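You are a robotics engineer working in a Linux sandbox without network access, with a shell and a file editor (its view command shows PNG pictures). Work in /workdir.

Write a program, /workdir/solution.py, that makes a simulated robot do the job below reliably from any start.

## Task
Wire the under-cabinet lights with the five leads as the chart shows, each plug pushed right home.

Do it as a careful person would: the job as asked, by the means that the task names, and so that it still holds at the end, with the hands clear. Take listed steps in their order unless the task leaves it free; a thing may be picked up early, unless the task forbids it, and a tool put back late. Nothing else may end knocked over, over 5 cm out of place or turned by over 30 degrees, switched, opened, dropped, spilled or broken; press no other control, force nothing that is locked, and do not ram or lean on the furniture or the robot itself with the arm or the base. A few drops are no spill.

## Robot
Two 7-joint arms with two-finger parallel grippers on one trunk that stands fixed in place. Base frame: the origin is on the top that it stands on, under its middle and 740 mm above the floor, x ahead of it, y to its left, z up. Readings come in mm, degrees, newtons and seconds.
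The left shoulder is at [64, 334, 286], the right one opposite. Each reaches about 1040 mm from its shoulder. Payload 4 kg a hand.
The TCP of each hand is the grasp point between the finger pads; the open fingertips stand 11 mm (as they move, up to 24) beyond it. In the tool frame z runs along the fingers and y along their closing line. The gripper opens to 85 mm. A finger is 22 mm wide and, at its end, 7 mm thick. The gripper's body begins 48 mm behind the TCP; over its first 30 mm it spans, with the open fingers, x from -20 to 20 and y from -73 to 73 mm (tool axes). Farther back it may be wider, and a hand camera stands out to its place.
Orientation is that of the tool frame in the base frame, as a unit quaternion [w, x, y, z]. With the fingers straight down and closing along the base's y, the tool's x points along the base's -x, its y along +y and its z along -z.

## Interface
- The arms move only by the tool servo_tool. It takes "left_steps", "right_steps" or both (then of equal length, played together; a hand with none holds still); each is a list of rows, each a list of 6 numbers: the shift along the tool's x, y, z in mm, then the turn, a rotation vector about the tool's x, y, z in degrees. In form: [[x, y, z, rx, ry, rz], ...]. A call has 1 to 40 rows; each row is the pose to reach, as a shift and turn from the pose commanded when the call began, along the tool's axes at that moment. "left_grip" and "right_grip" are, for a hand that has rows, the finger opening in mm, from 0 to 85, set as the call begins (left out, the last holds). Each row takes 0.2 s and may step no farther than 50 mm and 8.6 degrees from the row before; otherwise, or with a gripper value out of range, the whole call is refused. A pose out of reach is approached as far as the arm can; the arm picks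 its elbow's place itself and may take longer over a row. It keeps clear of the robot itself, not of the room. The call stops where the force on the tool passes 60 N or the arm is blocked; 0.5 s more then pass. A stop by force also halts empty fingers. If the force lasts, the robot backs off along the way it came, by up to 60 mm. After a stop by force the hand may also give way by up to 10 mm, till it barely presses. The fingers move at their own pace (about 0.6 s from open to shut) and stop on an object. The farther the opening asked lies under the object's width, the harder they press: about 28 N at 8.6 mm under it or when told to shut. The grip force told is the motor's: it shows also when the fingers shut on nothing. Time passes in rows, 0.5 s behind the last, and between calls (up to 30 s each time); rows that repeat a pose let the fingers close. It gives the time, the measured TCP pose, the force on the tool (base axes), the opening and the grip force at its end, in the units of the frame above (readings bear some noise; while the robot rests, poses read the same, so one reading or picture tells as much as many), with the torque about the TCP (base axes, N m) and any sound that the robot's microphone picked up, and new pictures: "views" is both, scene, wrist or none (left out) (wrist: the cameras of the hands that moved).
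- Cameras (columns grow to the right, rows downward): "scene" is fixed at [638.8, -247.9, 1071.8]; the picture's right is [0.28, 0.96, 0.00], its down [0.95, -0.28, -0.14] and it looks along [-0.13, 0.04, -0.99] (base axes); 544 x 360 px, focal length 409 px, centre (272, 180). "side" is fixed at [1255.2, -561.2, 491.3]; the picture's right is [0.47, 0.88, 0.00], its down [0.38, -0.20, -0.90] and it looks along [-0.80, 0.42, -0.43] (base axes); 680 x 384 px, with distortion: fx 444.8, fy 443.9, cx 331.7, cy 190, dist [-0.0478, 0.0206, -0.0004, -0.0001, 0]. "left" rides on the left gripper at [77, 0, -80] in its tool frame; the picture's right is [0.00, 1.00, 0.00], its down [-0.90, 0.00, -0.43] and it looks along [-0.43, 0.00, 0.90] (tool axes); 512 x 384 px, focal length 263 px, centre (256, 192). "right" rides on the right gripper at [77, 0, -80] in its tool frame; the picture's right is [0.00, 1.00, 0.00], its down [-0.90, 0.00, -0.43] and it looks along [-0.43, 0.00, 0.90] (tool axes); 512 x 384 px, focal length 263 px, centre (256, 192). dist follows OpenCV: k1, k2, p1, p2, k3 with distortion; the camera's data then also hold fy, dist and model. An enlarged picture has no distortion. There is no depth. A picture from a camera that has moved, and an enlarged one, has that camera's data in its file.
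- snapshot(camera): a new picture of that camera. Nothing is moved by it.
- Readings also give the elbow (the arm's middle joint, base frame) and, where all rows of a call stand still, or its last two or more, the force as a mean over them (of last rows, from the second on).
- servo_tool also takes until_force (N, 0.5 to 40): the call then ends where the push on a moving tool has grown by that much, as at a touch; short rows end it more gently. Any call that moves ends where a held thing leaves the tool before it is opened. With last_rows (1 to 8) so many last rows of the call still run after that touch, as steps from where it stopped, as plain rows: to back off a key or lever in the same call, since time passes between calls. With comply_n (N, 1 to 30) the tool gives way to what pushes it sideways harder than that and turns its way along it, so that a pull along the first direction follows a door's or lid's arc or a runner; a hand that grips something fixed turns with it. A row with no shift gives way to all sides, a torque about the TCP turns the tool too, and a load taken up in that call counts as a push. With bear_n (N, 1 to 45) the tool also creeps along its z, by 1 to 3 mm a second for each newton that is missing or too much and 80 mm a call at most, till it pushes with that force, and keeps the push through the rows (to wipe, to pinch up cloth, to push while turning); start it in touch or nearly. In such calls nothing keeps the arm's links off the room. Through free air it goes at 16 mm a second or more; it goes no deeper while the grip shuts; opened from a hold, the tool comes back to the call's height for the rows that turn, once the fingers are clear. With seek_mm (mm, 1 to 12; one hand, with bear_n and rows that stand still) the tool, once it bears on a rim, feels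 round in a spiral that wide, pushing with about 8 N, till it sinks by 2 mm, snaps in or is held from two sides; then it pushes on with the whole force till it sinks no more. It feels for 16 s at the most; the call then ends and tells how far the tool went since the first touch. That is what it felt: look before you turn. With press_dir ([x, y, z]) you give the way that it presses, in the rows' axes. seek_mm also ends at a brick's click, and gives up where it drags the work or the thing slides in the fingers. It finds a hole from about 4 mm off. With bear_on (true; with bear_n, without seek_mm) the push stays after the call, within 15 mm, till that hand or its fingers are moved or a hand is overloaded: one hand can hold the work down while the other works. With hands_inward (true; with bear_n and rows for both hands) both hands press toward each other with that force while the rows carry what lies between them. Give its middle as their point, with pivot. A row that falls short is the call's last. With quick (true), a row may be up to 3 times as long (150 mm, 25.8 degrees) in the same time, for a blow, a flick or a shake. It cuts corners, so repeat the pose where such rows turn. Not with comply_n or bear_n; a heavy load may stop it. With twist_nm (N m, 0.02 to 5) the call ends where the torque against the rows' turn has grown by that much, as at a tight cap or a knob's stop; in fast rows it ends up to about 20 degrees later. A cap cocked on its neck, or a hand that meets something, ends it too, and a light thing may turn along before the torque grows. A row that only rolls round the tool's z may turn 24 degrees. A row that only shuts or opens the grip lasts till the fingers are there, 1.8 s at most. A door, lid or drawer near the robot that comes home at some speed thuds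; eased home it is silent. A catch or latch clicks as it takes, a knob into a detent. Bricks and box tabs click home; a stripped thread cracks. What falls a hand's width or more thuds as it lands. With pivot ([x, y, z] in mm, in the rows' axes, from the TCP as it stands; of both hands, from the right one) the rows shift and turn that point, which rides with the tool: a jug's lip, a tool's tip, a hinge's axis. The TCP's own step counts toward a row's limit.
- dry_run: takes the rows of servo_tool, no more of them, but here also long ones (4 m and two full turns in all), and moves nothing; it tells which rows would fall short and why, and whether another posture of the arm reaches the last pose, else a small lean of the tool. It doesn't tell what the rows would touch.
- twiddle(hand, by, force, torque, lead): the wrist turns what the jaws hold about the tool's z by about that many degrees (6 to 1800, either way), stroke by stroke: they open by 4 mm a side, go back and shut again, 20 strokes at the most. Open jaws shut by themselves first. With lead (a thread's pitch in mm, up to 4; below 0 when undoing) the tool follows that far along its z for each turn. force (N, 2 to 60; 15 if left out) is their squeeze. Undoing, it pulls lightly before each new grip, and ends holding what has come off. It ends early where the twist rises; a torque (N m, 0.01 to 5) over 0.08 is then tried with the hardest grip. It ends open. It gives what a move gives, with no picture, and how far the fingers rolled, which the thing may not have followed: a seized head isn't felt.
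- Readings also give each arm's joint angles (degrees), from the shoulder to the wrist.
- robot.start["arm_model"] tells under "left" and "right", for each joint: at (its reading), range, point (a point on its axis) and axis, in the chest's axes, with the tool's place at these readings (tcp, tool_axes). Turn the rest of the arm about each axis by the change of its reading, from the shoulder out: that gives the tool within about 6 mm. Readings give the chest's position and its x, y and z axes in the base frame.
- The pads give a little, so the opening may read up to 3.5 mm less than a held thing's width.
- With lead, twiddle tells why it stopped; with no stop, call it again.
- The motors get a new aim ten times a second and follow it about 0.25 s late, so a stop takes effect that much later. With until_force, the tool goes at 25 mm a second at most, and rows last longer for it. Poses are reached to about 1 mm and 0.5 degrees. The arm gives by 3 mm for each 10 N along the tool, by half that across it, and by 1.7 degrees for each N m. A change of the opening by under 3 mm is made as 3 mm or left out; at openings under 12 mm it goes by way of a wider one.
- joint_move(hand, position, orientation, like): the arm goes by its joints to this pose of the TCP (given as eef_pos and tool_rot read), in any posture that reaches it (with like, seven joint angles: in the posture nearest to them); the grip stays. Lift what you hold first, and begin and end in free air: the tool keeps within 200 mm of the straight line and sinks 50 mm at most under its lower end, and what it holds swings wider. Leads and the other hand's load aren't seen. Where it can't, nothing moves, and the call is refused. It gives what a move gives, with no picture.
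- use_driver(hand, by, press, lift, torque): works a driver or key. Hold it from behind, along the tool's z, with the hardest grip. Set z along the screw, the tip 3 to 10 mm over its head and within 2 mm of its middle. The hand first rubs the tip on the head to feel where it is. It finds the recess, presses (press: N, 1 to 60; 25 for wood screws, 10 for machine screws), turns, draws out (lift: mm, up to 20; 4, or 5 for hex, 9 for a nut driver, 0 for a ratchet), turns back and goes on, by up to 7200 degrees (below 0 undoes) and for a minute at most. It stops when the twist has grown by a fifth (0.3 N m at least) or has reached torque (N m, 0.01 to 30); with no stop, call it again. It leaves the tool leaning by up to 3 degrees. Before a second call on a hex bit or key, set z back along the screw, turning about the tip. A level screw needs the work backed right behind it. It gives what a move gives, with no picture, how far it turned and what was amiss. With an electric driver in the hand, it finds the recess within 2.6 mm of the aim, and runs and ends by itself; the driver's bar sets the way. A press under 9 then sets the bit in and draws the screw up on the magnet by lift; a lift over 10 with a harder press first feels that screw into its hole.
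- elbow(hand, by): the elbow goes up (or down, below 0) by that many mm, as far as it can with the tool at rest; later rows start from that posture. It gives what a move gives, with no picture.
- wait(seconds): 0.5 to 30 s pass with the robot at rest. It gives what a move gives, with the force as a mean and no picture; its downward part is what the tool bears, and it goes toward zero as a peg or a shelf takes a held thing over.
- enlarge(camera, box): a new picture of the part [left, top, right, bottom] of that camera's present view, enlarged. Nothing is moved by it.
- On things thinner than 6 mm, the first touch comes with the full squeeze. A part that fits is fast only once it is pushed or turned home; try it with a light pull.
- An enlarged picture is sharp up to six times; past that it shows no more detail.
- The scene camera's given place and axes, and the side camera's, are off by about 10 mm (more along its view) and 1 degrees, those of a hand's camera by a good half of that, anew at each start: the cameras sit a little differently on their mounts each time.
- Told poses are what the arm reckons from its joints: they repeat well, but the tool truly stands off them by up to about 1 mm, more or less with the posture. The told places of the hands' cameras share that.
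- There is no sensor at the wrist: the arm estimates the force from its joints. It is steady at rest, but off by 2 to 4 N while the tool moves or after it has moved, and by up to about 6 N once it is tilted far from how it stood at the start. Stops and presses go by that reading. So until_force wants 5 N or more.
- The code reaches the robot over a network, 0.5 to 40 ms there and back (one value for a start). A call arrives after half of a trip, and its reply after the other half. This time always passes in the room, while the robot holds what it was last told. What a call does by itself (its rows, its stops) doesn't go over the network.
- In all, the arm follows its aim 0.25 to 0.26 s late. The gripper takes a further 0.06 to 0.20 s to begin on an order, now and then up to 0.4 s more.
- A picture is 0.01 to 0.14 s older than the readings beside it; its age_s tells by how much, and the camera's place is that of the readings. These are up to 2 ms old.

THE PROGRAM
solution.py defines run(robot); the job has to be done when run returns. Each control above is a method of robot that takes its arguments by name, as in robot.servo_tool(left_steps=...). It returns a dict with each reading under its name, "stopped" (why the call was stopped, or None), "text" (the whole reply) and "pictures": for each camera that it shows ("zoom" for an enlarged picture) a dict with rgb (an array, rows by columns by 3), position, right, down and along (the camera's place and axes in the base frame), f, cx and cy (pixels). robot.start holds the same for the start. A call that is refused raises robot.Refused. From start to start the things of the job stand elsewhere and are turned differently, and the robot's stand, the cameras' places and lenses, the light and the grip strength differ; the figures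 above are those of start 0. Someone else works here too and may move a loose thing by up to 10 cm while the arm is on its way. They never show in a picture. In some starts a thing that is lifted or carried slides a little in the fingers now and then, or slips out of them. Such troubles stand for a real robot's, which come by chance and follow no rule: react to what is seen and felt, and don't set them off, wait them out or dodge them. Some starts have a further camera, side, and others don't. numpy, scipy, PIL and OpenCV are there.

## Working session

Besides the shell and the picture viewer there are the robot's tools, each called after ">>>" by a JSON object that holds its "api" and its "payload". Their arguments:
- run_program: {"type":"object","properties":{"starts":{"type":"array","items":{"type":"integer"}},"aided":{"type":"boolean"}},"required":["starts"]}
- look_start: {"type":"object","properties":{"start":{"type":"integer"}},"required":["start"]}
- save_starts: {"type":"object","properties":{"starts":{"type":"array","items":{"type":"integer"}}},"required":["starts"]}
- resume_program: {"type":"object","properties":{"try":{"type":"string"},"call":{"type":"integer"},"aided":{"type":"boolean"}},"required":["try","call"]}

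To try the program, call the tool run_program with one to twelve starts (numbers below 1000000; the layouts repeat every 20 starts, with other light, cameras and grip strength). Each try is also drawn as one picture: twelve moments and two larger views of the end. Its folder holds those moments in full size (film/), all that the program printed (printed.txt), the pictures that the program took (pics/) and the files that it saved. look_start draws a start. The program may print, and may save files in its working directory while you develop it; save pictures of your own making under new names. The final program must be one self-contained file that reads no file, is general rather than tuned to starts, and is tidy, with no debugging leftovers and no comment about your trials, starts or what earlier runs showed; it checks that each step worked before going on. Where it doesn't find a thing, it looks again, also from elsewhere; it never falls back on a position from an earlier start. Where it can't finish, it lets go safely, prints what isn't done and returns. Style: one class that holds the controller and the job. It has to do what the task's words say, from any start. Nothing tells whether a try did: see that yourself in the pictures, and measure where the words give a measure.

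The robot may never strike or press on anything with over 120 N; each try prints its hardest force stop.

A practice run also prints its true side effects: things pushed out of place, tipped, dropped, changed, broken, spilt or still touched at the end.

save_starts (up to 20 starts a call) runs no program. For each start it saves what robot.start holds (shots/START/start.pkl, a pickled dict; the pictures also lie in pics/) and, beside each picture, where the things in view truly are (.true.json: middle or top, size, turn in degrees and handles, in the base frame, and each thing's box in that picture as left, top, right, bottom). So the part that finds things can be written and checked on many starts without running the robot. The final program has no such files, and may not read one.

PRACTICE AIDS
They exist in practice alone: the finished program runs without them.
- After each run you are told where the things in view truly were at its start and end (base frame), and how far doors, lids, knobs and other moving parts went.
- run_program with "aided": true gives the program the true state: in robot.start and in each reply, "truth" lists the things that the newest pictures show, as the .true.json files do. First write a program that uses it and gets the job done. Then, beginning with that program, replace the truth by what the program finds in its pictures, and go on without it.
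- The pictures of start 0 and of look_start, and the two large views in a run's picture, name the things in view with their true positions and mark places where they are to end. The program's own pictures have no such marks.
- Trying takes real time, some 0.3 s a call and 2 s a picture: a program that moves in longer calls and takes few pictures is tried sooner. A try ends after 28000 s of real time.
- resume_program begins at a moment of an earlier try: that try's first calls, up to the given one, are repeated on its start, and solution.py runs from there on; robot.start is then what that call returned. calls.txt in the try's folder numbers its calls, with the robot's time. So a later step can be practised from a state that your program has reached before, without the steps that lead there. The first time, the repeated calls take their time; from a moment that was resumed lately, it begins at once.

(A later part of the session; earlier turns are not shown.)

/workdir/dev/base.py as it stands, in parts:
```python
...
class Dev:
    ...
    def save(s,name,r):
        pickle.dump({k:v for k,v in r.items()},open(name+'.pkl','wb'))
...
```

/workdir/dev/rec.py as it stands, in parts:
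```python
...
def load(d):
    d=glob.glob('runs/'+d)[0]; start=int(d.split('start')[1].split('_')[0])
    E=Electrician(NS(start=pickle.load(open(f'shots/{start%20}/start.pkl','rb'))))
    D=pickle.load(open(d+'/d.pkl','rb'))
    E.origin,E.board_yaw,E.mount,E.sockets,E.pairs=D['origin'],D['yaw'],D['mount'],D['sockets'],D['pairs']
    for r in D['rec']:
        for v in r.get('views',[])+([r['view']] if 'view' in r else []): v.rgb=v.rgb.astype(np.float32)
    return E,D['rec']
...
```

>>> {"api": "run_program", "payload": {"starts": [73112,73113,73114,73115,73116,73117,73118,73119,410233,410228,650412,912343]}}

```text
start 73112: the program ran to its end; ended at 614 s after 429 calls; force stops 0; side effects: none; picture: runs/028_start73112/film.png
truly, at the start (base frame, mm): red lead middle [264.0, -368.0, 3.0]; red plug middle [243.0, -279.0, 7.0], turned -3.0 degrees; red plug middle [295.0, -282.0, 7.0], turned -3.0 degrees; black lead middle [459.0, -291.0, 3.0]; black plug middle [407.0, -216.0, 7.0], turned 18.0 degrees; black plug middle [456.0, -200.0, 7.0], turned 18.0 degrees; white lead middle [574.0, -296.0, 3.0]; white plug middle [503.0, -220.0, 7.0], turned 29.0 degrees; white plug middle [548.0, -195.0, 7.0], turned 29.0 degrees; white lead middle [669.0, -273.0, 3.0]; white plug middle [681.0, -169.0, 7.0], turned -21.0 degrees; white plug middle [729.0, -188.0, 7.0], turned -21.0 degrees; white lead middle [947.0, -260.0, 3.0]; white plug middle [871.0, -189.0, 7.0], turned 32.0 degrees; white plug middle [916.0, -161.0, 7.0], turned 32.0 degrees; wiring chart middle [421.0, 307.0, 133.0], turned 8.0 degrees
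truly, at the end (base frame, mm): red lead middle [333.0, -208.0, 18.0]; red plug middle [300.0, -122.0, 33.0], turned 0.0 degrees; red plug middle [365.0, -122.0, 33.0], turned 0.0 degrees; black lead middle [438.0, -208.0, 18.0]; black plug middle [409.0, -122.0, 33.0], turned 0.0 degrees; black plug middle [466.0, -122.0, 33.0], turned 0.0 degrees; white lead middle [615.0, -205.0, 17.0]; white plug middle [506.0, -122.0, 33.0], turned 0.0 degrees; white plug middle [725.0, -122.0, 33.0], turned 0.0 degrees; white lead middle [629.0, -221.0, 15.0]; white plug middle [596.0, -122.0, 33.0], turned 0.0 degrees; white plug middle [665.0, -123.0, 33.0], turned 0.0 degrees; white lead middle [668.0, -202.0, 22.0]; white plug middle [551.0, -122.0, 33.0], turned 0.0 degrees; white plug middle [785.0, -122.0, 33.0], turned 0.0 degrees; wiring chart middle [421.0, 307.0, 133.0], turned 8.0 degrees
All five leads are in, and each plug is home.

start 73113: the program ran to its end; ended at 740 s after 543 calls; force stops 0; side effects: none; picture: runs/028_start73113/film.png
truly, at the start (base frame, mm): red lead middle [243.0, -299.0, 3.0]; red plug middle [242.0, -207.0, 7.0], turned -15.0 degrees; red plug middle [292.0, -221.0, 7.0], turned -15.0 degrees; black lead middle [393.0, -339.0, 4.0]; black plug middle [399.0, -248.0, 7.0], turned -21.0 degrees; black plug middle [448.0, -266.0, 7.0], turned -20.0 degrees; white lead middle [405.0, -257.0, 3.0]; white plug middle [431.0, -156.0, 7.0], turned -29.0 degrees; white plug middle [476.0, -182.0, 7.0], turned -29.0 degrees; white lead middle [708.0, -259.0, 3.0]; white plug middle [632.0, -188.0, 7.0], turned 32.0 degrees; white plug middle [676.0, -160.0, 7.0], turned 32.0 degrees; white lead middle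 [846.0, -301.0, 3.0]; white plug middle [857.0, -198.0, 7.0], turned -21.0 degrees; white plug middle [905.0, -216.0, 7.0], turned -21.0 degrees; wiring chart middle [563.0, 295.0, 133.0], turned 1.0 degrees
truly, at the end (base frame, mm): red lead middle [333.0, -208.0, 18.0]; red plug middle [300.0, -122.0, 33.0], turned 0.0 degrees; red plug middle [365.0, -122.0, 33.0], turned 0.0 degrees; black lead middle [434.0, -208.0, 18.0]; black plug middle [409.0, -122.0, 33.0], turned 0.0 degrees; black plug middle [466.0, -122.0, 33.0], turned 0.0 degrees; white lead middle [607.0, -206.0, 21.0]; white plug middle [506.0, -122.0, 33.0], turned 0.0 degrees; white plug middle [724.0, -123.0, 33.0], turned -3.0 degrees; white lead middle [630.0, -221.0, 16.0]; white plug middle [596.0, -122.0, 33.0], turned 0.0 degrees; white plug middle [665.0, -122.0, 33.0], turned 0.0 degrees; white lead middle [668.0, -202.0, 23.0]; white plug middle [551.0, -122.0, 33.0], turned 0.0 degrees; white plug middle [785.0, -122.0, 33.0], turned 0.0 degrees; wiring chart middle [563.0, 295.0, 133.0], turned 1.0 degrees
Setback: something lies too close to the black plug.
Setback: something lies too close to the black plug.
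Setback: something lies too close to the black plug.
Setback: the black plug does not lie as it seemed to.
Setback: the fingers have missed the cord.
All five leads are in, and each plug is home.

start 73114: the program ran to its end; ended at 645 s after 438 calls; force stops 0; side effects: none; picture: runs/028_start73114/film.png
truly, at the start (base frame, mm): red lead middle [284.0, -300.0, 3.0]; red plug middle [210.0, -246.0, 7.0], turned 37.0 degrees; red plug middle [252.0, -215.0, 7.0], turned 37.0 degrees; black lead middle [438.0, -350.0, 3.0]; black plug middle [448.0, -259.0, 7.0], turned -23.0 degrees; black plug middle [496.0, -278.0, 7.0], turned -23.0 degrees; white lead middle [542.0, -258.0, 3.0]; white plug middle [568.0, -155.0, 7.0], turned -34.0 degrees; white plug middle [611.0, -184.0, 7.0], turned -34.0 degrees; white lead middle [671.0, -266.0, 3.0]; white plug middle [686.0, -163.0, 7.0], turned -23.0 degrees; white plug middle [734.0, -183.0, 7.0], turned -23.0 degrees; white lead middle [879.0, -333.0, 3.0]; white plug middle [804.0, -261.0, 7.0], turned 31.0 degrees; white plug middle [848.0, -234.0, 7.0], turned 31.0 degrees; wiring chart middle [409.0, 299.0, 133.0], turned -1.0 degrees
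truly, at the end (base frame, mm): red lead middle [333.0, -208.0, 18.0]; red plug middle [300.0, -122.0, 33.0], turned 0.0 degrees; red plug middle [365.0, -122.0, 33.0], turned 0.0 degrees; black lead middle [437.0, -208.0, 18.0]; black plug middle [409.0, -122.0, 33.0], turned 0.0 degrees; black plug middle [466.0, -122.0, 33.0], turned 0.0 degrees; white lead middle [636.0, -221.0, 16.0]; white plug middle [596.0, -122.0, 33.0], turned 0.0 degrees; white plug middle [665.0, -122.0, 33.0], turned 0.0 degrees; white lead middle [615.0, -206.0, 21.0]; white plug middle [506.0, -122.0, 33.0], turned 1.0 degrees; white plug middle [725.0, -122.0, 33.0], turned -1.0 degrees; white lead middle [667.0, -202.0, 23.0]; white plug middle [551.0, -122.0, 33.0], turned 0.0 degrees; white plug middle [785.0, -122.0, 33.0], turned 0.0 degrees; wiring chart middle [409.0, 299.0, 133.0], turned -1.0 degrees
Setback: something lies too close to the black plug.
All five leads are in, and each plug is home.

start 73115: the program ran to its end; ended at 592 s after 407 calls; force stops 0; side effects: none; picture: runs/028_start73115/film.png
truly, at the start (base frame, mm): red lead middle [334.0, -333.0, 3.0]; red plug middle [266.0, -272.0, 7.0], turned 31.0 degrees; red plug middle [311.0, -245.0, 7.0], turned 31.0 degrees; black lead middle [364.0, -240.0, 3.0]; black plug middle [319.0, -160.0, 7.0], turned 12.0 degrees; black plug middle [370.0, -149.0, 7.0], turned 12.0 degrees; white lead middle [552.0, -268.0, 3.0]; white plug middle [496.0, -181.0, 7.0], turned 18.0 degrees; white plug middle [545.0, -165.0, 7.0], turned 18.0 degrees; white lead middle [686.0, -255.0, 3.0]; white plug middle [649.0, -157.0, 7.0], turned 6.0 degrees; white plug middle [701.0, -152.0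, 7.0], turned 6.0 degrees; white lead middle [827.0, -376.0, 2.0]; white plug middle [762.0, -294.0, 7.0], turned 24.0 degrees; white plug middle [810.0, -273.0, 7.0], turned 24.0 degrees; wiring chart middle [476.0, 315.0, 133.0], turned -3.0 degrees
truly, at the end (base frame, mm): red lead middle [333.0, -208.0, 17.0]; red plug middle [300.0, -122.0, 33.0], turned 0.0 degrees; red plug middle [365.0, -122.0, 33.0], turned 0.0 degrees; black lead middle [438.0, -208.0, 18.0]; black plug middle [409.0, -122.0, 33.0], turned 0.0 degrees; black plug middle [466.0, -122.0, 33.0], turned 0.0 degrees; white lead middle [615.0, -206.0, 21.0]; white plug middle [506.0, -122.0, 33.0], turned 0.0 degrees; white plug middle [725.0, -122.0, 33.0], turned 0.0 degrees; white lead middle [632.0, -221.0, 16.0]; white plug middle [596.0, -122.0, 33.0], turned 0.0 degrees; white plug middle [665.0, -122.0, 33.0], turned 0.0 degrees; white lead middle [667.0, -202.0, 23.0]; white plug middle [551.0, -122.0, 33.0], turned 1.0 degrees; white plug middle [785.0, -122.0, 33.0], turned 0.0 degrees; wiring chart middle [476.0, 315.0, 133.0], turned -3.0 degrees
All five leads are in, and each plug is home.

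start 73116: the program ran to its end; ended at 602 s after 412 calls; force stops 0; side effects: none; picture: runs/028_start73116/film.png
truly, at the start (base frame, mm): red lead middle [250.0, -261.0, 3.0]; red plug middle [230.0, -172.0, 7.0], turned -4.0 degrees; red plug middle [282.0, -176.0, 7.0], turned -4.0 degrees; black lead middle [440.0, -328.0, 3.0]; black plug middle [430.0, -236.0, 7.0], turned -11.0 degrees; black plug middle [481.0, -246.0, 7.0], turned -11.0 degrees; white lead middle [627.0, -290.0, 3.0]; white plug middle [574.0, -201.0, 7.0], turned 16.0 degrees; white plug middle [624.0, -187.0, 7.0], turned 14.0 degrees; white lead middle [733.0, -333.0, 3.0]; white plug middle [694.0, -237.0, 7.0], turned 11.0 degrees; white plug middle [735.0, -230.0, 7.0], turned 6.0 degrees; white lead middle [820.0, -349.0, 3.0]; white plug middle [771.0, -258.0, 7.0], turned 13.0 degrees; white plug middle [822.0, -246.0, 7.0], turned 13.0 degrees; wiring chart middle [464.0, 340.0, 133.0], turned -2.0 degrees
truly, at the end (base frame, mm): red lead middle [333.0, -208.0, 18.0]; red plug middle [300.0, -122.0, 33.0], turned 0.0 degrees; red plug middle [365.0, -122.0, 33.0], turned 0.0 degrees; black lead middle [438.0, -208.0, 18.0]; black plug middle [409.0, -122.0, 33.0], turned 0.0 degrees; black plug middle [466.0, -122.0, 33.0], turned 0.0 degrees; white lead middle [627.0, -209.0, 30.0]; white plug middle [596.0, -122.0, 33.0], turned 0.0 degrees; white plug middle [665.0, -122.0, 33.0], turned 0.0 degrees; white lead middle [588.0, -131.0, 58.0]; white plug middle [506.0, -123.0, 33.0], turned 0.0 degrees; white plug middle [724.0, -123.0, 33.0], turned -3.0 degrees; white lead middle [667.0, -200.0, 17.0]; white plug middle [551.0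, -122.0, 33.0], turned 0.0 degrees; white plug middle [785.0, -122.0, 33.0], turned 0.0 degrees; wiring chart middle [464.0, 340.0, 133.0], turned -2.0 degrees
All five leads are in, and each plug is home.

start 73117: the program ran to its end; ended at 727 s after 495 calls; force stops 0; side effects: none; picture: runs/028_start73117/film.png
truly, at the start (base frame, mm): red lead middle [301.0, -358.0, 3.0]; red plug middle [254.0, -279.0, 7.0], turned 14.0 degrees; red plug middle [305.0, -267.0, 7.0], turned 14.0 degrees; black lead middle [423.0, -289.0, 3.0]; black plug middle [391.0, -203.0, 7.0], turned 4.0 degrees; black plug middle [443.0, -200.0, 7.0], turned 4.0 degrees; white lead middle [541.0, -266.0, 3.0]; white plug middle [560.0, -164.0, 7.0], turned -25.0 degrees; white plug middle [607.0, -186.0, 7.0], turned -25.0 degrees; white lead middle [611.0, -350.0, 3.0]; white plug middle [609.0, -246.0, 7.0], turned -13.0 degrees; white plug middle [659.0, -258.0, 7.0], turned -13.0 degrees; white lead middle [731.0, -261.0, 3.0]; white plug middle [693.0, -164.0, 7.0], turned 7.0 degrees; white plug middle [745.0, -158.0, 7.0], turned 7.0 degrees; wiring chart middle [465.0, 298.0, 133.0], turned 4.0 degrees
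truly, at the end (base frame, mm): red lead middle [333.0, -208.0, 18.0]; red plug middle [300.0, -122.0, 33.0], turned 0.0 degrees; red plug middle [365.0, -122.0, 33.0], turned 0.0 degrees; black lead middle [438.0, -208.0, 18.0]; black plug middle [409.0, -122.0, 33.0], turned 0.0 degrees; black plug middle [466.0, -122.0, 33.0], turned 0.0 degrees; white lead middle [619.0, -205.0, 18.0]; white plug middle [506.0, -122.0, 33.0], turned 0.0 degrees; white plug middle [725.0, -122.0, 33.0], turned 0.0 degrees; white lead middle [635.0, -218.0, 15.0]; white plug middle [596.0, -123.0, 34.0], turned 0.0 degrees; white plug middle [665.0, -122.0, 33.0], turned 0.0 degrees; white lead middle [667.0, -201.0, 17.0]; white plug middle [551.0, -122.0, 33.0], turned 0.0 degrees; white plug middle [785.0, -122.0, 33.0], turned -1.0 degrees; wiring chart middle [465.0, 298.0, 133.0], turned 4.0 degrees
Setback: something lies too close to the white plug.
Setback: something lies too close to the white plug.
All five leads are in, and each plug is home.

start 73118: the program ran to its end; ended at 600 s after 407 calls; force stops 0; side effects: none; picture: runs/028_start73118/film.png
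truly, at the start (base frame, mm): red lead middle [769.0, 342.0, 3.0]; red plug middle [783.0, 251.0, 7.0], turned 172.0 degrees; red plug middle [732.0, 258.0, 7.0], turned 172.0 degrees; black lead middle [511.0, 296.0, 3.0]; black plug middle [577.0, 233.0, 7.0], turned -150.0 degrees; black plug middle [532.0, 207.0, 7.0], turned -150.0 degrees; white lead middle [417.0, 289.0, 3.0]; white plug middle [452.0, 191.0, 7.0], turned -175.0 degrees; white plug middle [401.0, 186.0, 7.0], turned -175.0 degrees; white lead middle [282.0, 259.0, 3.0]; white plug middle [287.0, 156.0, 7.0], turned 168.0 degrees; white plug middle [236.0, 166.0, 7.0], turned 168.0 degrees; white lead middle [164.0, 330.0, 3.0]; white plug middle [176.0, 226.0, 7.0], turned 172.0 degrees; white plug middle [124.0, 234.0, 7.0], turned 172.0 degrees
truly, at the end (base frame, mm): red lead middle [668.0, 208.0, 18.0]; red plug middle [700.0, 122.0, 33.0], turned 180.0 degrees; red plug middle [635.0, 122.0, 33.0], turned 180.0 degrees; black lead middle [562.0, 208.0, 18.0]; black plug middle [591.0, 122.0, 33.0], turned 180.0 degrees; black plug middle [534.0, 122.0, 33.0], turned 180.0 degrees; white lead middle [371.0, 221.0, 16.0]; white plug middle [404.0, 122.0, 33.0], turned 180.0 degrees; white plug middle [335.0, 122.0, 33.0], turned 180.0 degrees; white lead middle [385.0, 206.0, 22.0]; white plug middle [494.0, 122.0, 33.0], turned -180.0 degrees; white plug middle [275.0, 122.0, 33.0], turned 180.0 degrees; white lead middle [333.0, 202.0, 23.0]; white plug middle [449.0, 122.0, 33.0], turned -180.0 degrees; white plug middle [215.0, 122.0, 33.0], turned 180.0 degrees; wiring chart middle [593.0, -312.0, 133.0], turned 180.0 degrees
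All five leads are in, and each plug is home.

start 73119: the program ran to its end; ended at 601 s after 411 calls; force stops 0; side effects: none; picture: runs/028_start73119/film.png
truly, at the start (base frame, mm): red lead middle [294.0, -356.0, 3.0]; red plug middle [235.0, -286.0, 7.0], turned 23.0 degrees; red plug middle [283.0, -266.0, 7.0], turned 23.0 degrees; black lead middle [398.0, -282.0, 3.0]; black plug middle [418.0, -192.0, 7.0], turned -29.0 degrees; black plug middle [463.0, -217.0, 7.0], turned -29.0 degrees; white lead middle [627.0, -294.0, 4.0]; white plug middle [547.0, -226.0, 7.0], turned 36.0 degrees; white plug middle [590.0, -196.0, 7.0], turned 35.0 degrees; white lead middle [691.0, -264.0, 4.0]; white plug middle [691.0, -160.0, 7.0], turned -15.0 degrees; white plug middle [742.0, -172.0, 7.0], turned -14.0 degrees; white lead middle [846.0, -362.0, 3.0]; white plug middle [837.0, -259.0, 7.0], turned -10.0 degrees; white plug middle [888.0, -267.0, 7.0], turned -10.0 degrees; wiring chart middle [473.0, 316.0, 133.0], turned 4.0 degrees
truly, at the end (base frame, mm): red lead middle [333.0, -208.0, 18.0]; red plug middle [300.0, -122.0, 33.0], turned 0.0 degrees; red plug middle [365.0, -122.0, 33.0], turned 0.0 degrees; black lead middle [438.0, -208.0, 18.0]; black plug middle [409.0, -122.0, 33.0], turned 0.0 degrees; black plug middle [466.0, -122.0, 33.0], turned 0.0 degrees; white lead middle [629.0, -221.0, 16.0]; white plug middle [596.0, -122.0, 33.0], turned 0.0 degrees; white plug middle [665.0, -123.0, 33.0], turned -1.0 degrees; white lead middle [616.0, -205.0, 20.0]; white plug middle [506.0, -122.0, 33.0], turned 1.0 degrees; white plug middle [725.0, -122.0, 33.0], turned 0.0 degrees; white lead middle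 [667.0, -202.0, 22.0]; white plug middle [551.0, -122.0, 33.0], turned 0.0 degrees; white plug middle [785.0, -122.0, 33.0], turned 0.0 degrees; wiring chart middle [473.0, 316.0, 133.0], turned 4.0 degrees
All five leads are in, and each plug is home.

start 410233: the program ran to its end; ended at 673 s after 485 calls; force stops 0; side effects: none; picture: runs/028_start410233/film.png
truly, at the start (base frame, mm): red lead middle [243.0, -299.0, 3.0]; red plug middle [242.0, -207.0, 7.0], turned -15.0 degrees; red plug middle [292.0, -221.0, 7.0], turned -15.0 degrees; black lead middle [393.0, -339.0, 4.0]; black plug middle [399.0, -248.0, 7.0], turned -21.0 degrees; black plug middle [448.0, -266.0, 7.0], turned -20.0 degrees; white lead middle [405.0, -257.0, 3.0]; white plug middle [431.0, -156.0, 7.0], turned -29.0 degrees; white plug middle [476.0, -182.0, 7.0], turned -29.0 degrees; white lead middle [708.0, -259.0, 3.0]; white plug middle [632.0, -188.0, 7.0], turned 32.0 degrees; white plug middle [676.0, -160.0, 7.0], turned 32.0 degrees; white lead middle [846.0, -301.0, 3.0]; white plug middle [857.0, -198.0, 7.0], turned -21.0 degrees; white plug middle [905.0, -216.0, 7.0], turned -21.0 degrees; wiring chart middle [563.0, 295.0, 133.0], turned 1.0 degrees
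truly, at the end (base frame, mm): red lead middle [333.0, -208.0, 17.0]; red plug middle [300.0, -122.0, 33.0], turned 0.0 degrees; red plug middle [365.0, -122.0, 33.0], turned 0.0 degrees; black lead middle [430.0, -208.0, 18.0]; black plug middle [409.0, -122.0, 33.0], turned 0.0 degrees; black plug middle [466.0, -122.0, 33.0], turned 0.0 degrees; white lead middle [605.0, -206.0, 21.0]; white plug middle [507.0, -123.0, 33.0], turned 3.0 degrees; white plug middle [724.0, -123.0, 33.0], turned -3.0 degrees; white lead middle [631.0, -221.0, 15.0]; white plug middle [596.0, -122.0, 33.0], turned 0.0 degrees; white plug middle [665.0, -122.0, 33.0], turned 0.0 degrees; white lead middle [668.0, -202.0, 23.0]; white plug middle [551.0, -122.0, 33.0], turned 1.0 degrees; white plug middle [785.0, -122.0, 33.0], turned 0.0 degrees; wiring chart middle [563.0, 295.0, 133.0], turned 1.0 degrees
Setback: something lies too close to the black plug.
Setback: something lies too close to the black plug.
Setback: something lies too close to the black plug.
Setback: something lies too close to the black plug.
All five leads are in, and each plug is home.

start 410228: the program ran to its end; ended at 851 s after 559 calls; force stops 0; side effects: none; picture: runs/028_start410228/film.png
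truly, at the start (base frame, mm): red lead middle [280.0, -357.0, 3.0]; red plug middle [249.0, -271.0, 7.0], turned 3.0 degrees; red plug middle [301.0, -268.0, 7.0], turned 3.0 degrees; black lead middle [431.0, -287.0, 3.0]; black plug middle [378.0, -212.0, 7.0], turned 19.0 degrees; black plug middle [427.0, -196.0, 7.0], turned 19.0 degrees; white lead middle [579.0, -267.0, 3.0]; white plug middle [579.0, -163.0, 7.0], turned -14.0 degrees; white plug middle [629.0, -176.0, 7.0], turned -14.0 degrees; white lead middle [715.0, -274.0, 3.0]; white plug middle [719.0, -170.0, 7.0], turned -17.0 degrees; white plug middle [769.0, -186.0, 7.0], turned -17.0 degrees; white lead middle [903.0, -241.0, 3.0]; white plug middle [861.0, -146.0, 7.0], turned 10.0 degrees; white plug middle [912.0, -138.0, 7.0], turned 10.0 degrees; wiring chart middle [511.0, 313.0, 133.0], turned 4.0 degrees
truly, at the end (base frame, mm): red lead middle [333.0, -208.0, 18.0]; red plug middle [300.0, -122.0, 33.0], turned 0.0 degrees; red plug middle [365.0, -122.0, 33.0], turned 0.0 degrees; black lead middle [438.0, -208.0, 18.0]; black plug middle [409.0, -122.0, 33.0], turned 0.0 degrees; black plug middle [466.0, -122.0, 33.0], turned 0.0 degrees; white lead middle [632.0, -219.0, 13.0]; white plug middle [596.0, -122.0, 33.0], turned 0.0 degrees; white plug middle [665.0, -122.0, 33.0], turned 0.0 degrees; white lead middle [614.0, -205.0, 19.0]; white plug middle [506.0, -122.0, 33.0], turned 0.0 degrees; white plug middle [725.0, -122.0, 33.0], turned 0.0 degrees; white lead middle [667.0, -180.0, 28.0]; white plug middle [785.0, -122.0, 33.0], turned 0.0 degrees; white plug middle [551.0, -122.0, 33.0], turned 0.0 degrees; wiring chart middle [511.0, 313.0, 133.0], turned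 4.0 degrees
All five leads are in, and each plug is home.

start 650412: the program ran to its end; ended at 608 s after 423 calls; force stops 0; side effects: none; picture: runs/028_start650412/film.png
truly, at the start (base frame, mm): red lead middle [264.0, -368.0, 3.0]; red plug middle [243.0, -279.0, 7.0], turned -3.0 degrees; red plug middle [295.0, -282.0, 7.0], turned -3.0 degrees; black lead middle [459.0, -291.0, 3.0]; black plug middle [407.0, -216.0, 7.0], turned 18.0 degrees; black plug middle [456.0, -200.0, 7.0], turned 18.0 degrees; white lead middle [574.0, -296.0, 3.0]; white plug middle [503.0, -220.0, 7.0], turned 29.0 degrees; white plug middle [548.0, -195.0, 7.0], turned 29.0 degrees; white lead middle [669.0, -273.0, 3.0]; white plug middle [681.0, -169.0, 7.0], turned -21.0 degrees; white plug middle [729.0, -188.0, 7.0], turned -21.0 degrees; white lead middle [947.0, -260.0, 3.0]; white plug middle [871.0, -189.0, 7.0], turned 32.0 degrees; white plug middle [916.0, -161.0, 7.0], turned 32.0 degrees; wiring chart middle [421.0, 307.0, 133.0], turned 8.0 degrees
truly, at the end (base frame, mm): red lead middle [333.0, -208.0, 18.0]; red plug middle [300.0, -122.0, 33.0], turned 0.0 degrees; red plug middle [365.0, -122.0, 33.0], turned 0.0 degrees; black lead middle [438.0, -208.0, 18.0]; black plug middle [409.0, -122.0, 33.0], turned 0.0 degrees; black plug middle [466.0, -122.0, 33.0], turned 0.0 degrees; white lead middle [615.0, -206.0, 21.0]; white plug middle [506.0, -122.0, 33.0], turned 1.0 degrees; white plug middle [725.0, -122.0, 33.0], turned 0.0 degrees; white lead middle [630.0, -221.0, 16.0]; white plug middle [596.0, -122.0, 33.0], turned 0.0 degrees; white plug middle [665.0, -122.0, 33.0], turned 0.0 degrees; white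 lead middle [667.0, -202.0, 23.0]; white plug middle [551.0, -122.0, 33.0], turned 0.0 degrees; white plug middle [785.0, -122.0, 33.0], turned 0.0 degrees; wiring chart middle [421.0, 307.0, 133.0], turned 8.0 degrees
All five leads are in, and each plug is home.

start 912343: the program ran to its end; ended at 616 s after 431 calls; force stops 0; side effects: none; picture: runs/028_start912343/film.png
truly, at the start (base frame, mm): red lead middle [753.0, 323.0, 3.0]; red plug middle [745.0, 232.0, 7.0], turned 158.0 degrees; red plug middle [697.0, 252.0, 7.0], turned 158.0 degrees; black lead middle [532.0, 314.0, 3.0]; black plug middle [569.0, 230.0, 7.0], turned -173.0 degrees; black plug middle [518.0, 223.0, 7.0], turned -172.0 degrees; white lead middle [508.0, 254.0, 4.0]; white plug middle [523.0, 150.0, 7.0], turned 173.0 degrees; white plug middle [471.0, 157.0, 7.0], turned 173.0 degrees; white lead middle [274.0, 263.0, 3.0]; white plug middle [327.0, 177.0, 7.0], turned -157.0 degrees; white plug middle [279.0, 157.0, 7.0], turned -157.0 degrees; white lead middle [214.0, 357.0, 3.0]; white plug middle [232.0, 254.0, 7.0], turned 175.0 degrees; white plug middle [180.0, 259.0, 7.0], turned 175.0 degrees
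truly, at the end (base frame, mm): red lead middle [668.0, 208.0, 17.0]; red plug middle [700.0, 122.0, 33.0], turned 180.0 degrees; red plug middle [635.0, 122.0, 33.0], turned 180.0 degrees; black lead middle [562.0, 208.0, 18.0]; black plug middle [591.0, 122.0, 33.0], turned 180.0 degrees; black plug middle [534.0, 122.0, 33.0], turned 180.0 degrees; white lead middle [385.0, 206.0, 22.0]; white plug middle [494.0, 122.0, 33.0], turned -179.0 degrees; white plug middle [275.0, 122.0, 33.0], turned 179.0 degrees; white lead middle [381.0, 220.0, 16.0]; white plug middle [404.0, 122.0, 33.0], turned 180.0 degrees; white plug middle [335.0, 122.0, 33.0], turned 180.0 degrees; white lead middle [333.0, 202.0, 23.0]; white plug middle [449.0, 122.0, 33.0], turned -180.0 degrees; white plug middle [215.0, 122.0, 33.0], turned 180.0 degrees; wiring chart middle [602.0, -296.0, 133.0], turned -178.0 degrees
Setback: something lies too close to the black plug.
All five leads are in, and each plug is home.
```

View /workdir/runs/028_start73116/film.png

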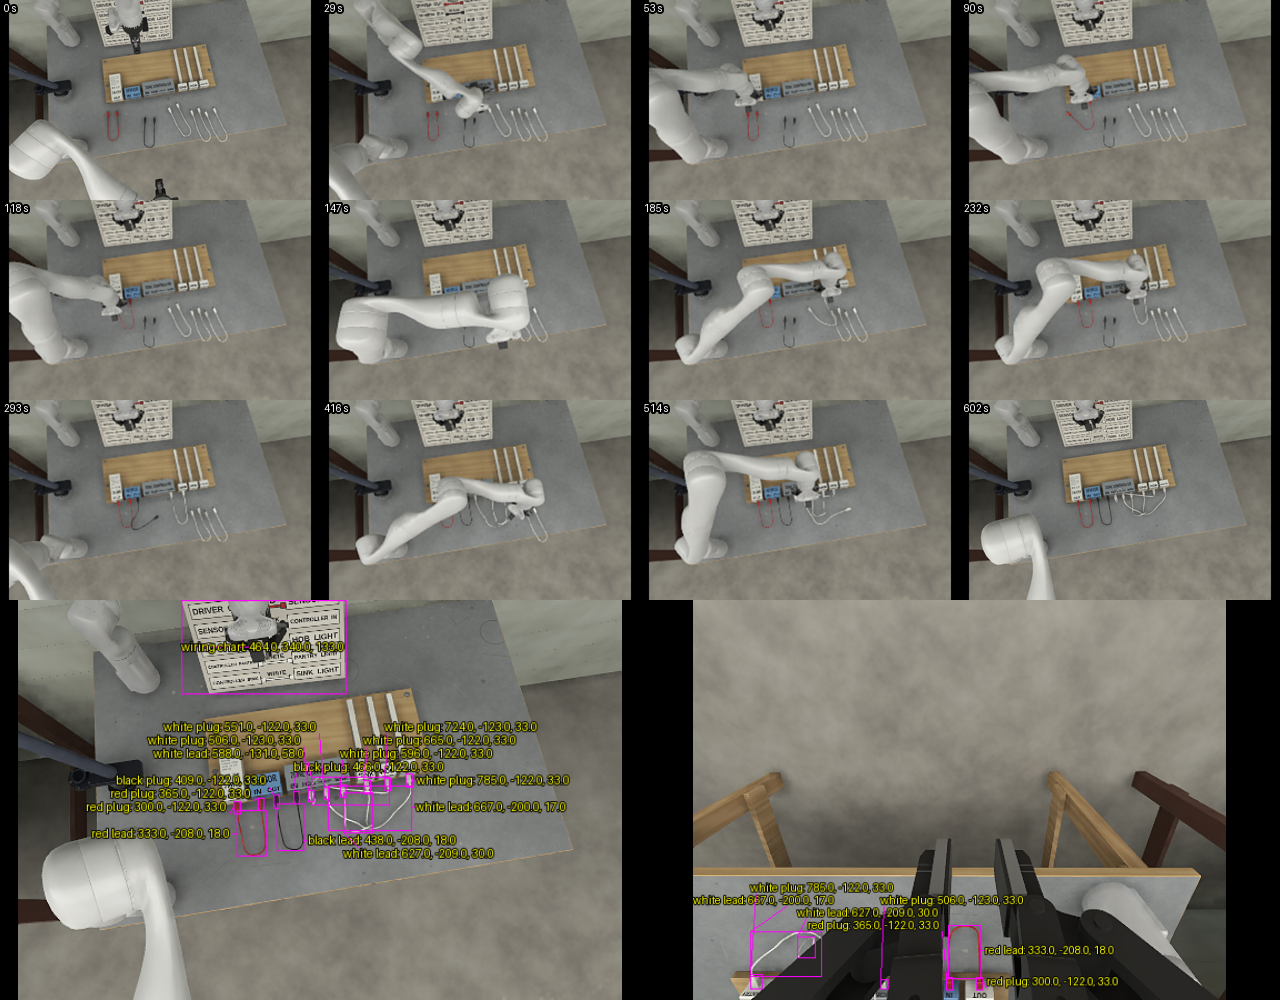

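```bash
cd /workdir && python3 - <<'E'
import glob
from PIL import Image
rows=[]
for r in ('028_start410233','028_start73116','028_start73113'):
    f=sorted(glob.glob(f'runs/{r}/pics/*zoom*.png'),key=lambda p:int(p.split('/')[-1].split('_')[0]))[-10:]
    print(f[0],Image.open(f[0]).size)
    rows.append([Image.open(f[k]).convert('RGB') for k in (4,5,8,9)])
w,h=rows[0][0].size
W=Image.new('RGB',(4*400,3*300))
for i,r in enumerate(rows):
    for j,im in enumerate(r):
        W.paste(im.crop((w//4,h//4,3*w//4,3*h//4)).resize((400,300),Image.LANCZOS),(400*j,300*i))
W.save('v/b.png')
E
```

```text
runs/028_start410233/pics/510_zoom.png (512, 384)
runs/028_start73116/pics/436_zoom.png (512, 384)
runs/028_start73113/pics/571_zoom.png (512, 384)
```

View /workdir/v/b.png

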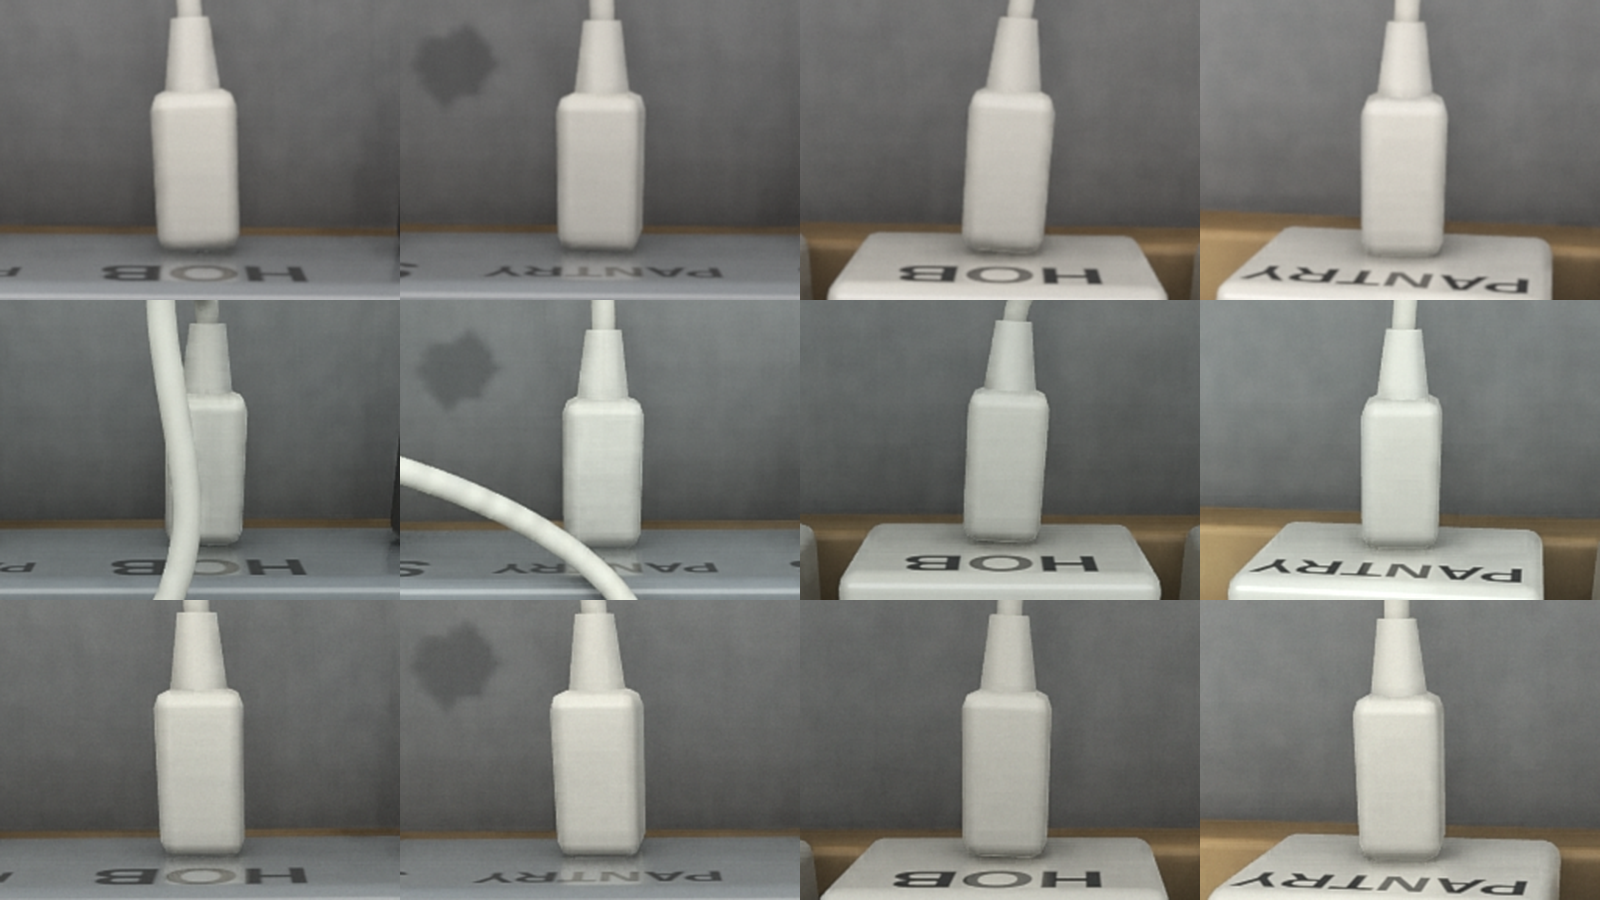

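```bash
cd /workdir && python3 - <<'E'
import pickle,glob,collections,numpy as np
out=[]
for f in sorted(glob.glob('runs/02*/d.pkl')):
    try: d=pickle.load(open(f,'rb'))
    except Exception as e: continue
    if abs((d['yaw']+45)%90-45)>5: continue
    inward=np.array([np.cos(np.radians(d['yaw']+90)),np.sin(np.radians(d['yaw']+90)),0])
    hist=collections.defaultdict(list)
    for r in d['rec']:
        if r['kind']=='seat' and r['truth'] and r['truth']['centre'][2]>20:
            hist[round(r['truth']['centre'][0]/20)].append(r)
    for k,h in hist.items():
        for a,b in zip(h,h[1:]):
            creep=(a['plug'][1]-b['plug'][1])@inward; dy=(b['plug'][2]-a['plug'][2]+180)%360-180
            ta,tb=a['truth'],b['truth']
            moved=(ta['centre']!=tb['centre'] or abs((ta['yaw']-tb['yaw']+180)%360-180)>1 or abs(ta['tilt']-tb['tilt'])>1)
            out.append((moved,creep,dy,(b['plug'][2]-d['yaw']-90+180)%360-180))
            if moved: print(f[5:-6],ta['centre'],ta['yaw'],ta['tilt'],'->',tb['centre'],tb['yaw'],tb['tilt'],'creep %.2f dyaw %.1f yaw %.1f'%out[-1][1:])
o=np.array(out,float); s=o[o[:,0]==0]
print(len(s),'unmoved: creep',np.percentile(s[:,1],[0,1,5,50,95,99,100]).round(2),'dyaw',np.percentile(s[:,2],[0,1,5,50,95,99,100]).round(2),'yaw',np.percentile(s[:,3],[0,1,5,50,95,99,100]).round(2))
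E
```

```text
020_start53 [725.0, -122.0, 33.0] 0.0 90 -> [724.0, -123.0, 33.0] -3.0 90 creep 0.20 dyaw -3.2 yaw -4.0
020_start56 [506.0, -122.0, 33.0] 0.0 90 -> [505.0, -123.0, 32.0] -2.0 93 creep 1.35 dyaw -1.0 yaw -1.0
020_start56 [505.0, -123.0, 32.0] -2.0 93 -> [506.0, -123.0, 33.0] 0.0 91 creep -1.00 dyaw 1.0 yaw 0.0
020_start56 [725.0, -122.0, 33.0] 0.0 90 -> [725.0, -123.0, 33.0] 1.0 91 creep 0.85 dyaw 0.0 yaw 0.8
020_start56 [725.0, -123.0, 33.0] 1.0 91 -> [725.0, -122.0, 33.0] 0.0 91 creep -0.65 dyaw -0.8 yaw 0.0
021_start56 [506.0, -122.0, 33.0] 0.0 90 -> [506.0, -123.0, 34.0] 0.0 88 creep 0.25 dyaw -0.8 yaw -0.8
021_start56 [725.0, -122.0, 33.0] 0.0 90 -> [724.0, -123.0, 33.0] -3.0 90 creep -0.30 dyaw -3.8 yaw -3.8
022_start200 [506.0, -123.0, 32.0] 0.0 94 -> [506.0, -123.0, 32.0] 1.0 92 creep -0.35 dyaw 1.5 yaw 1.5
022_start201 [506.0, -123.0, 32.0] 0.0 93 -> [506.0, -123.0, 33.0] 1.0 92 creep 0.15 dyaw 1.8 yaw 1.8
022_start201 [551.0, -123.0, 34.0] 0.0 88 -> [551.0, -123.0, 33.0] 1.0 89 creep 0.15 dyaw 0.8 yaw 0.8
022_start207 [335.0, 122.0, 32.0] 180.0 93 -> [335.0, 122.0, 33.0] 180.0 91 creep -0.30 dyaw -0.8 yaw -0.8
022_start207 [494.0, 122.0, 32.0] 180.0 93 -> [494.0, 122.0, 33.0] -179.0 92 creep -0.55 dyaw 1.5 yaw 1.5
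022_start207 [275.0, 122.0, 33.0] 180.0 91 -> [276.0, 122.0, 33.0] 178.0 90 creep -0.65 dyaw -1.8 yaw -2.5
026_start103 [275.0, 122.0, 32.0] 180.0 93 -> [275.0, 122.0, 33.0] 179.0 92 creep -0.05 dyaw -1.5 yaw -1.5
026_start118 [635.0, 122.0, 32.0] -180.0 92 -> [635.0, 122.0, 33.0] -180.0 92 creep -0.15 dyaw 0.0 yaw 0.0
221 unmoved: creep [-1.   -0.7  -0.6  -0.15  0.35  0.5   1.  ] dyaw [-1.5  -1.   -0.75  0.    0.75  0.75  0.75] yaw [-1.75 -1.   -0.75  0.    0.75  1.35  1.5 ]
```

View /workdir/runs/028_start410228/film.png

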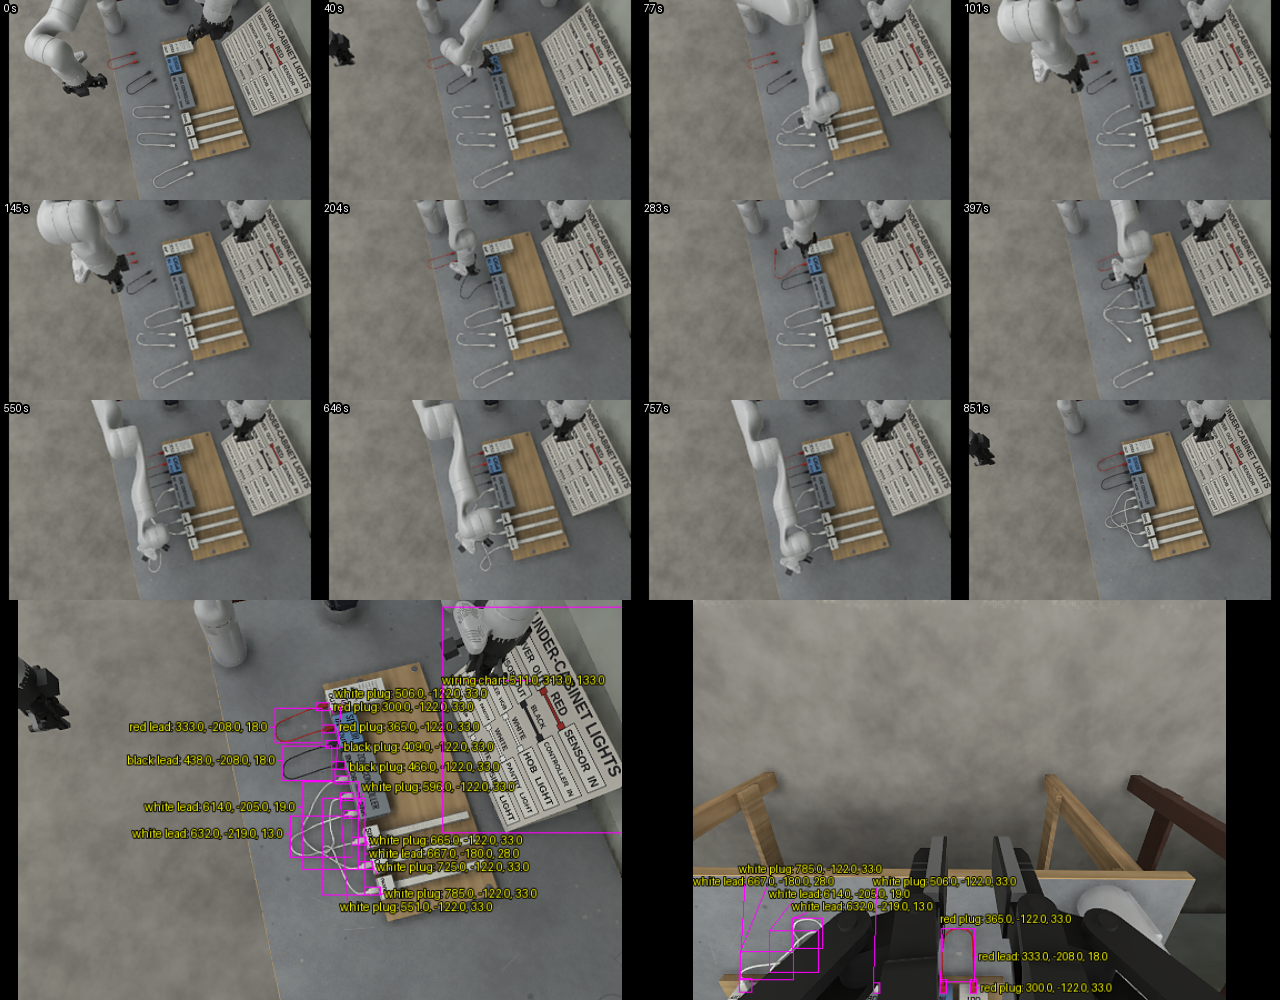

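```bash
cd /workdir && cat dev/seq.py | head -30; ls runs/028_start410228/pics/*.png | wc -l; cat runs/028_start410228/pics/$(ls runs/028_start410228/pics | grep zoom.json | head -1)
```

```text
from rec import *
# usage: seq.py u0 u1 scale cols run[:a-b] ...
u0,u1,sc,cols=float(sys.argv[1]),float(sys.argv[2]),float(sys.argv[3]),int(sys.argv[4]); out=[]
for a in sys.argv[5:]:
    name,*rng=a.split(':'); E,R=load(name); S=[r for r in R if r['kind']=='survey']
    idx=range(len(S)) if not rng else [int(x) for x in rng[0].split(',')] if '-' not in rng[0][1:] else range(int(rng[0].split('-')[0]),min(len(S),int(rng[0].split('-')[1])+1))
    for k in idx:
        r=S[k]; im=cv2.resize(mosaic(E,r['views'],(u0,u1,-300,20)),None,fx=sc,fy=sc,interpolation=cv2.INTER_AREA)
        cv2.putText(im,f"{name[9:]}:{k} n{r['n']}",(3,im.shape[0]-5),0,0.45,(0,255,255),1); im[:,-2:]=0; im[-1]=0; out.append(im)
while len(out)%cols: out.append(out[0]*0)
cv2.imwrite('v/a.png',np.vstack([np.hstack(out[i:i+cols]) for i in range(0,len(out),cols)]))
print(len(out))
161
{"position": [551.3, -399.8, 499.6], "right": [-1.0, -0.0059, 0.0045], "down": [-0.0029, 0.8695, 0.4939], "along": [-0.0068, 0.4939, -0.8695], "f": 763.8, "cx": 744.7, "cy": 558.5, "age_s": 0.02}
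```

```bash
cd /workdir && cat > dev/seq2.py <<'E'
import sys,glob,json,numpy as np,cv2
# usage: seq2.py run x0 x1 y0 y1 first cols scale
run=sys.argv[1]; x0,x1,y0,y1,first,cols=map(int,sys.argv[2:8]); sc=float(sys.argv[8])
F=sorted(glob.glob(f'runs/{run}/pics/*zoom.json'),key=lambda p:int(p.split('/')[-1].split('_')[0]))
groups=[]
for f in F:
    j=json.load(open(f))
    if j['position'][2]<330: groups.append(None); continue
    if not groups or groups[-1] is None or len(groups[-1])==6: groups.append([])
    groups[-1].append((f,j))
groups=[g for g in groups if g]
X,Y=np.meshgrid(np.arange(x0,x1,1/sc),np.arange(y1,y0,-1/sc)); P=np.dstack([X,Y,X*0+5]); out=[]
for k,g in list(enumerate(groups))[first:]:
    im=np.zeros((*X.shape,3),np.uint8)
    for f,j in g:
        I=cv2.imread(f[:-4]+'png'); L=(P-j['position'])@np.array([j['right'],j['down'],j['along']]).T
        u=(j['cx']+j['f']*L[...,0]/L[...,2]).astype('f4'); v=(j['cy']+j['f']*L[...,1]/L[...,2]).astype('f4')
        m=(u>1)&(u<I.shape[1]-2)&(v>1)&(v<I.shape[0]-2); im[m]=cv2.remap(I,u,v,1)[m]
    cv2.putText(im,f"{k} {g[0][0].split('/')[-1][:3]}",(3,im.shape[0]-5),0,0.5,(0,255,255),1); im[:,-2:]=0; im[-1]=0; out.append(im)
while len(out)%cols: out.append(out[0]*0)
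cv2.imwrite('v/a.png',np.vstack([np.hstack(out[i:i+cols]) for i in range(0,len(out),cols)])); print(len(groups))
E
python3 dev/seq2.py 028_start410228 620 1000 -340 -80 8 4 1.0
```

```text
19
```

View /workdir/v/a.png

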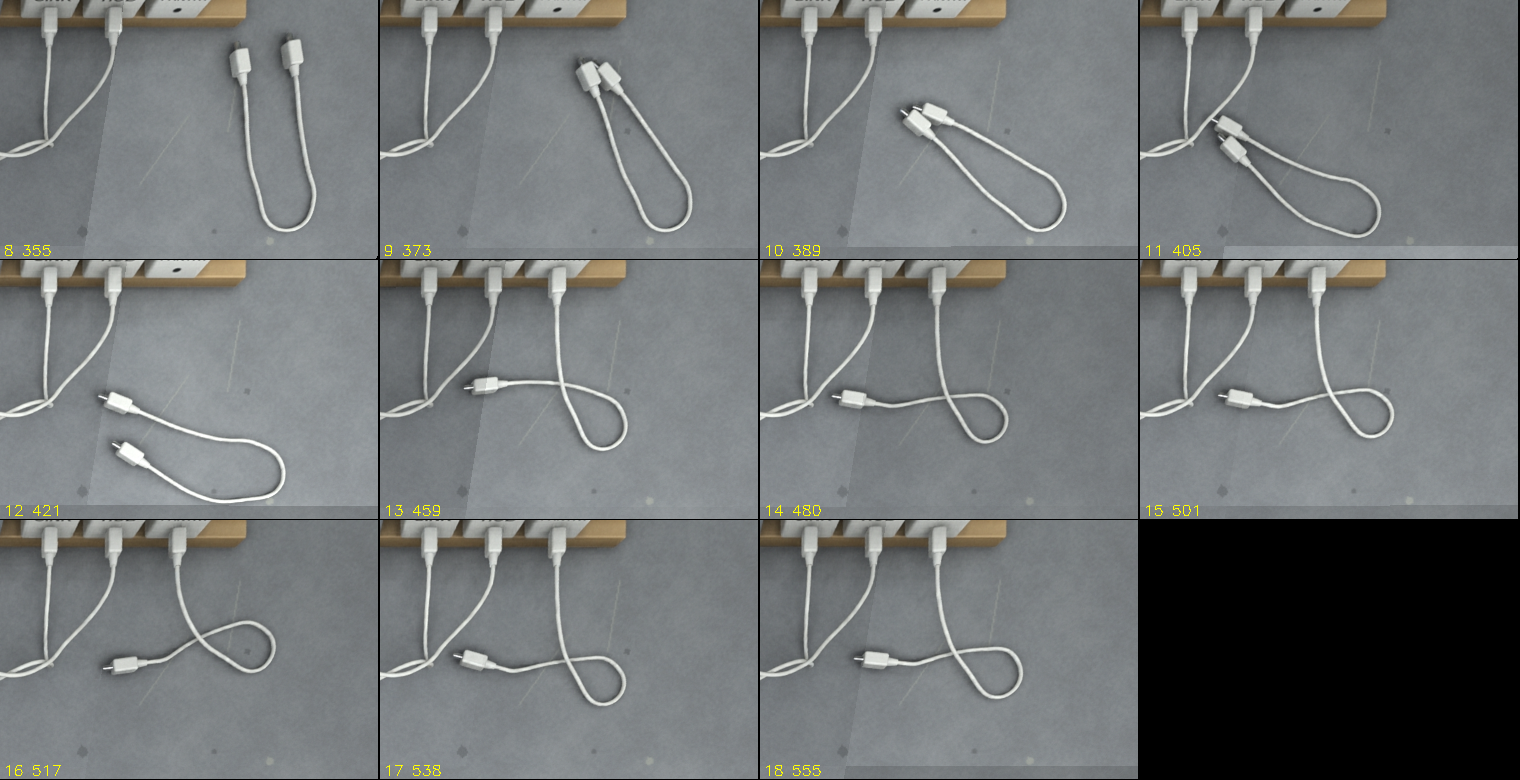

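```bash
cd /workdir && python3 dev/seq2.py 028_start73113 340 820 -370 -90 0 4 0.8
```

```text
22
```

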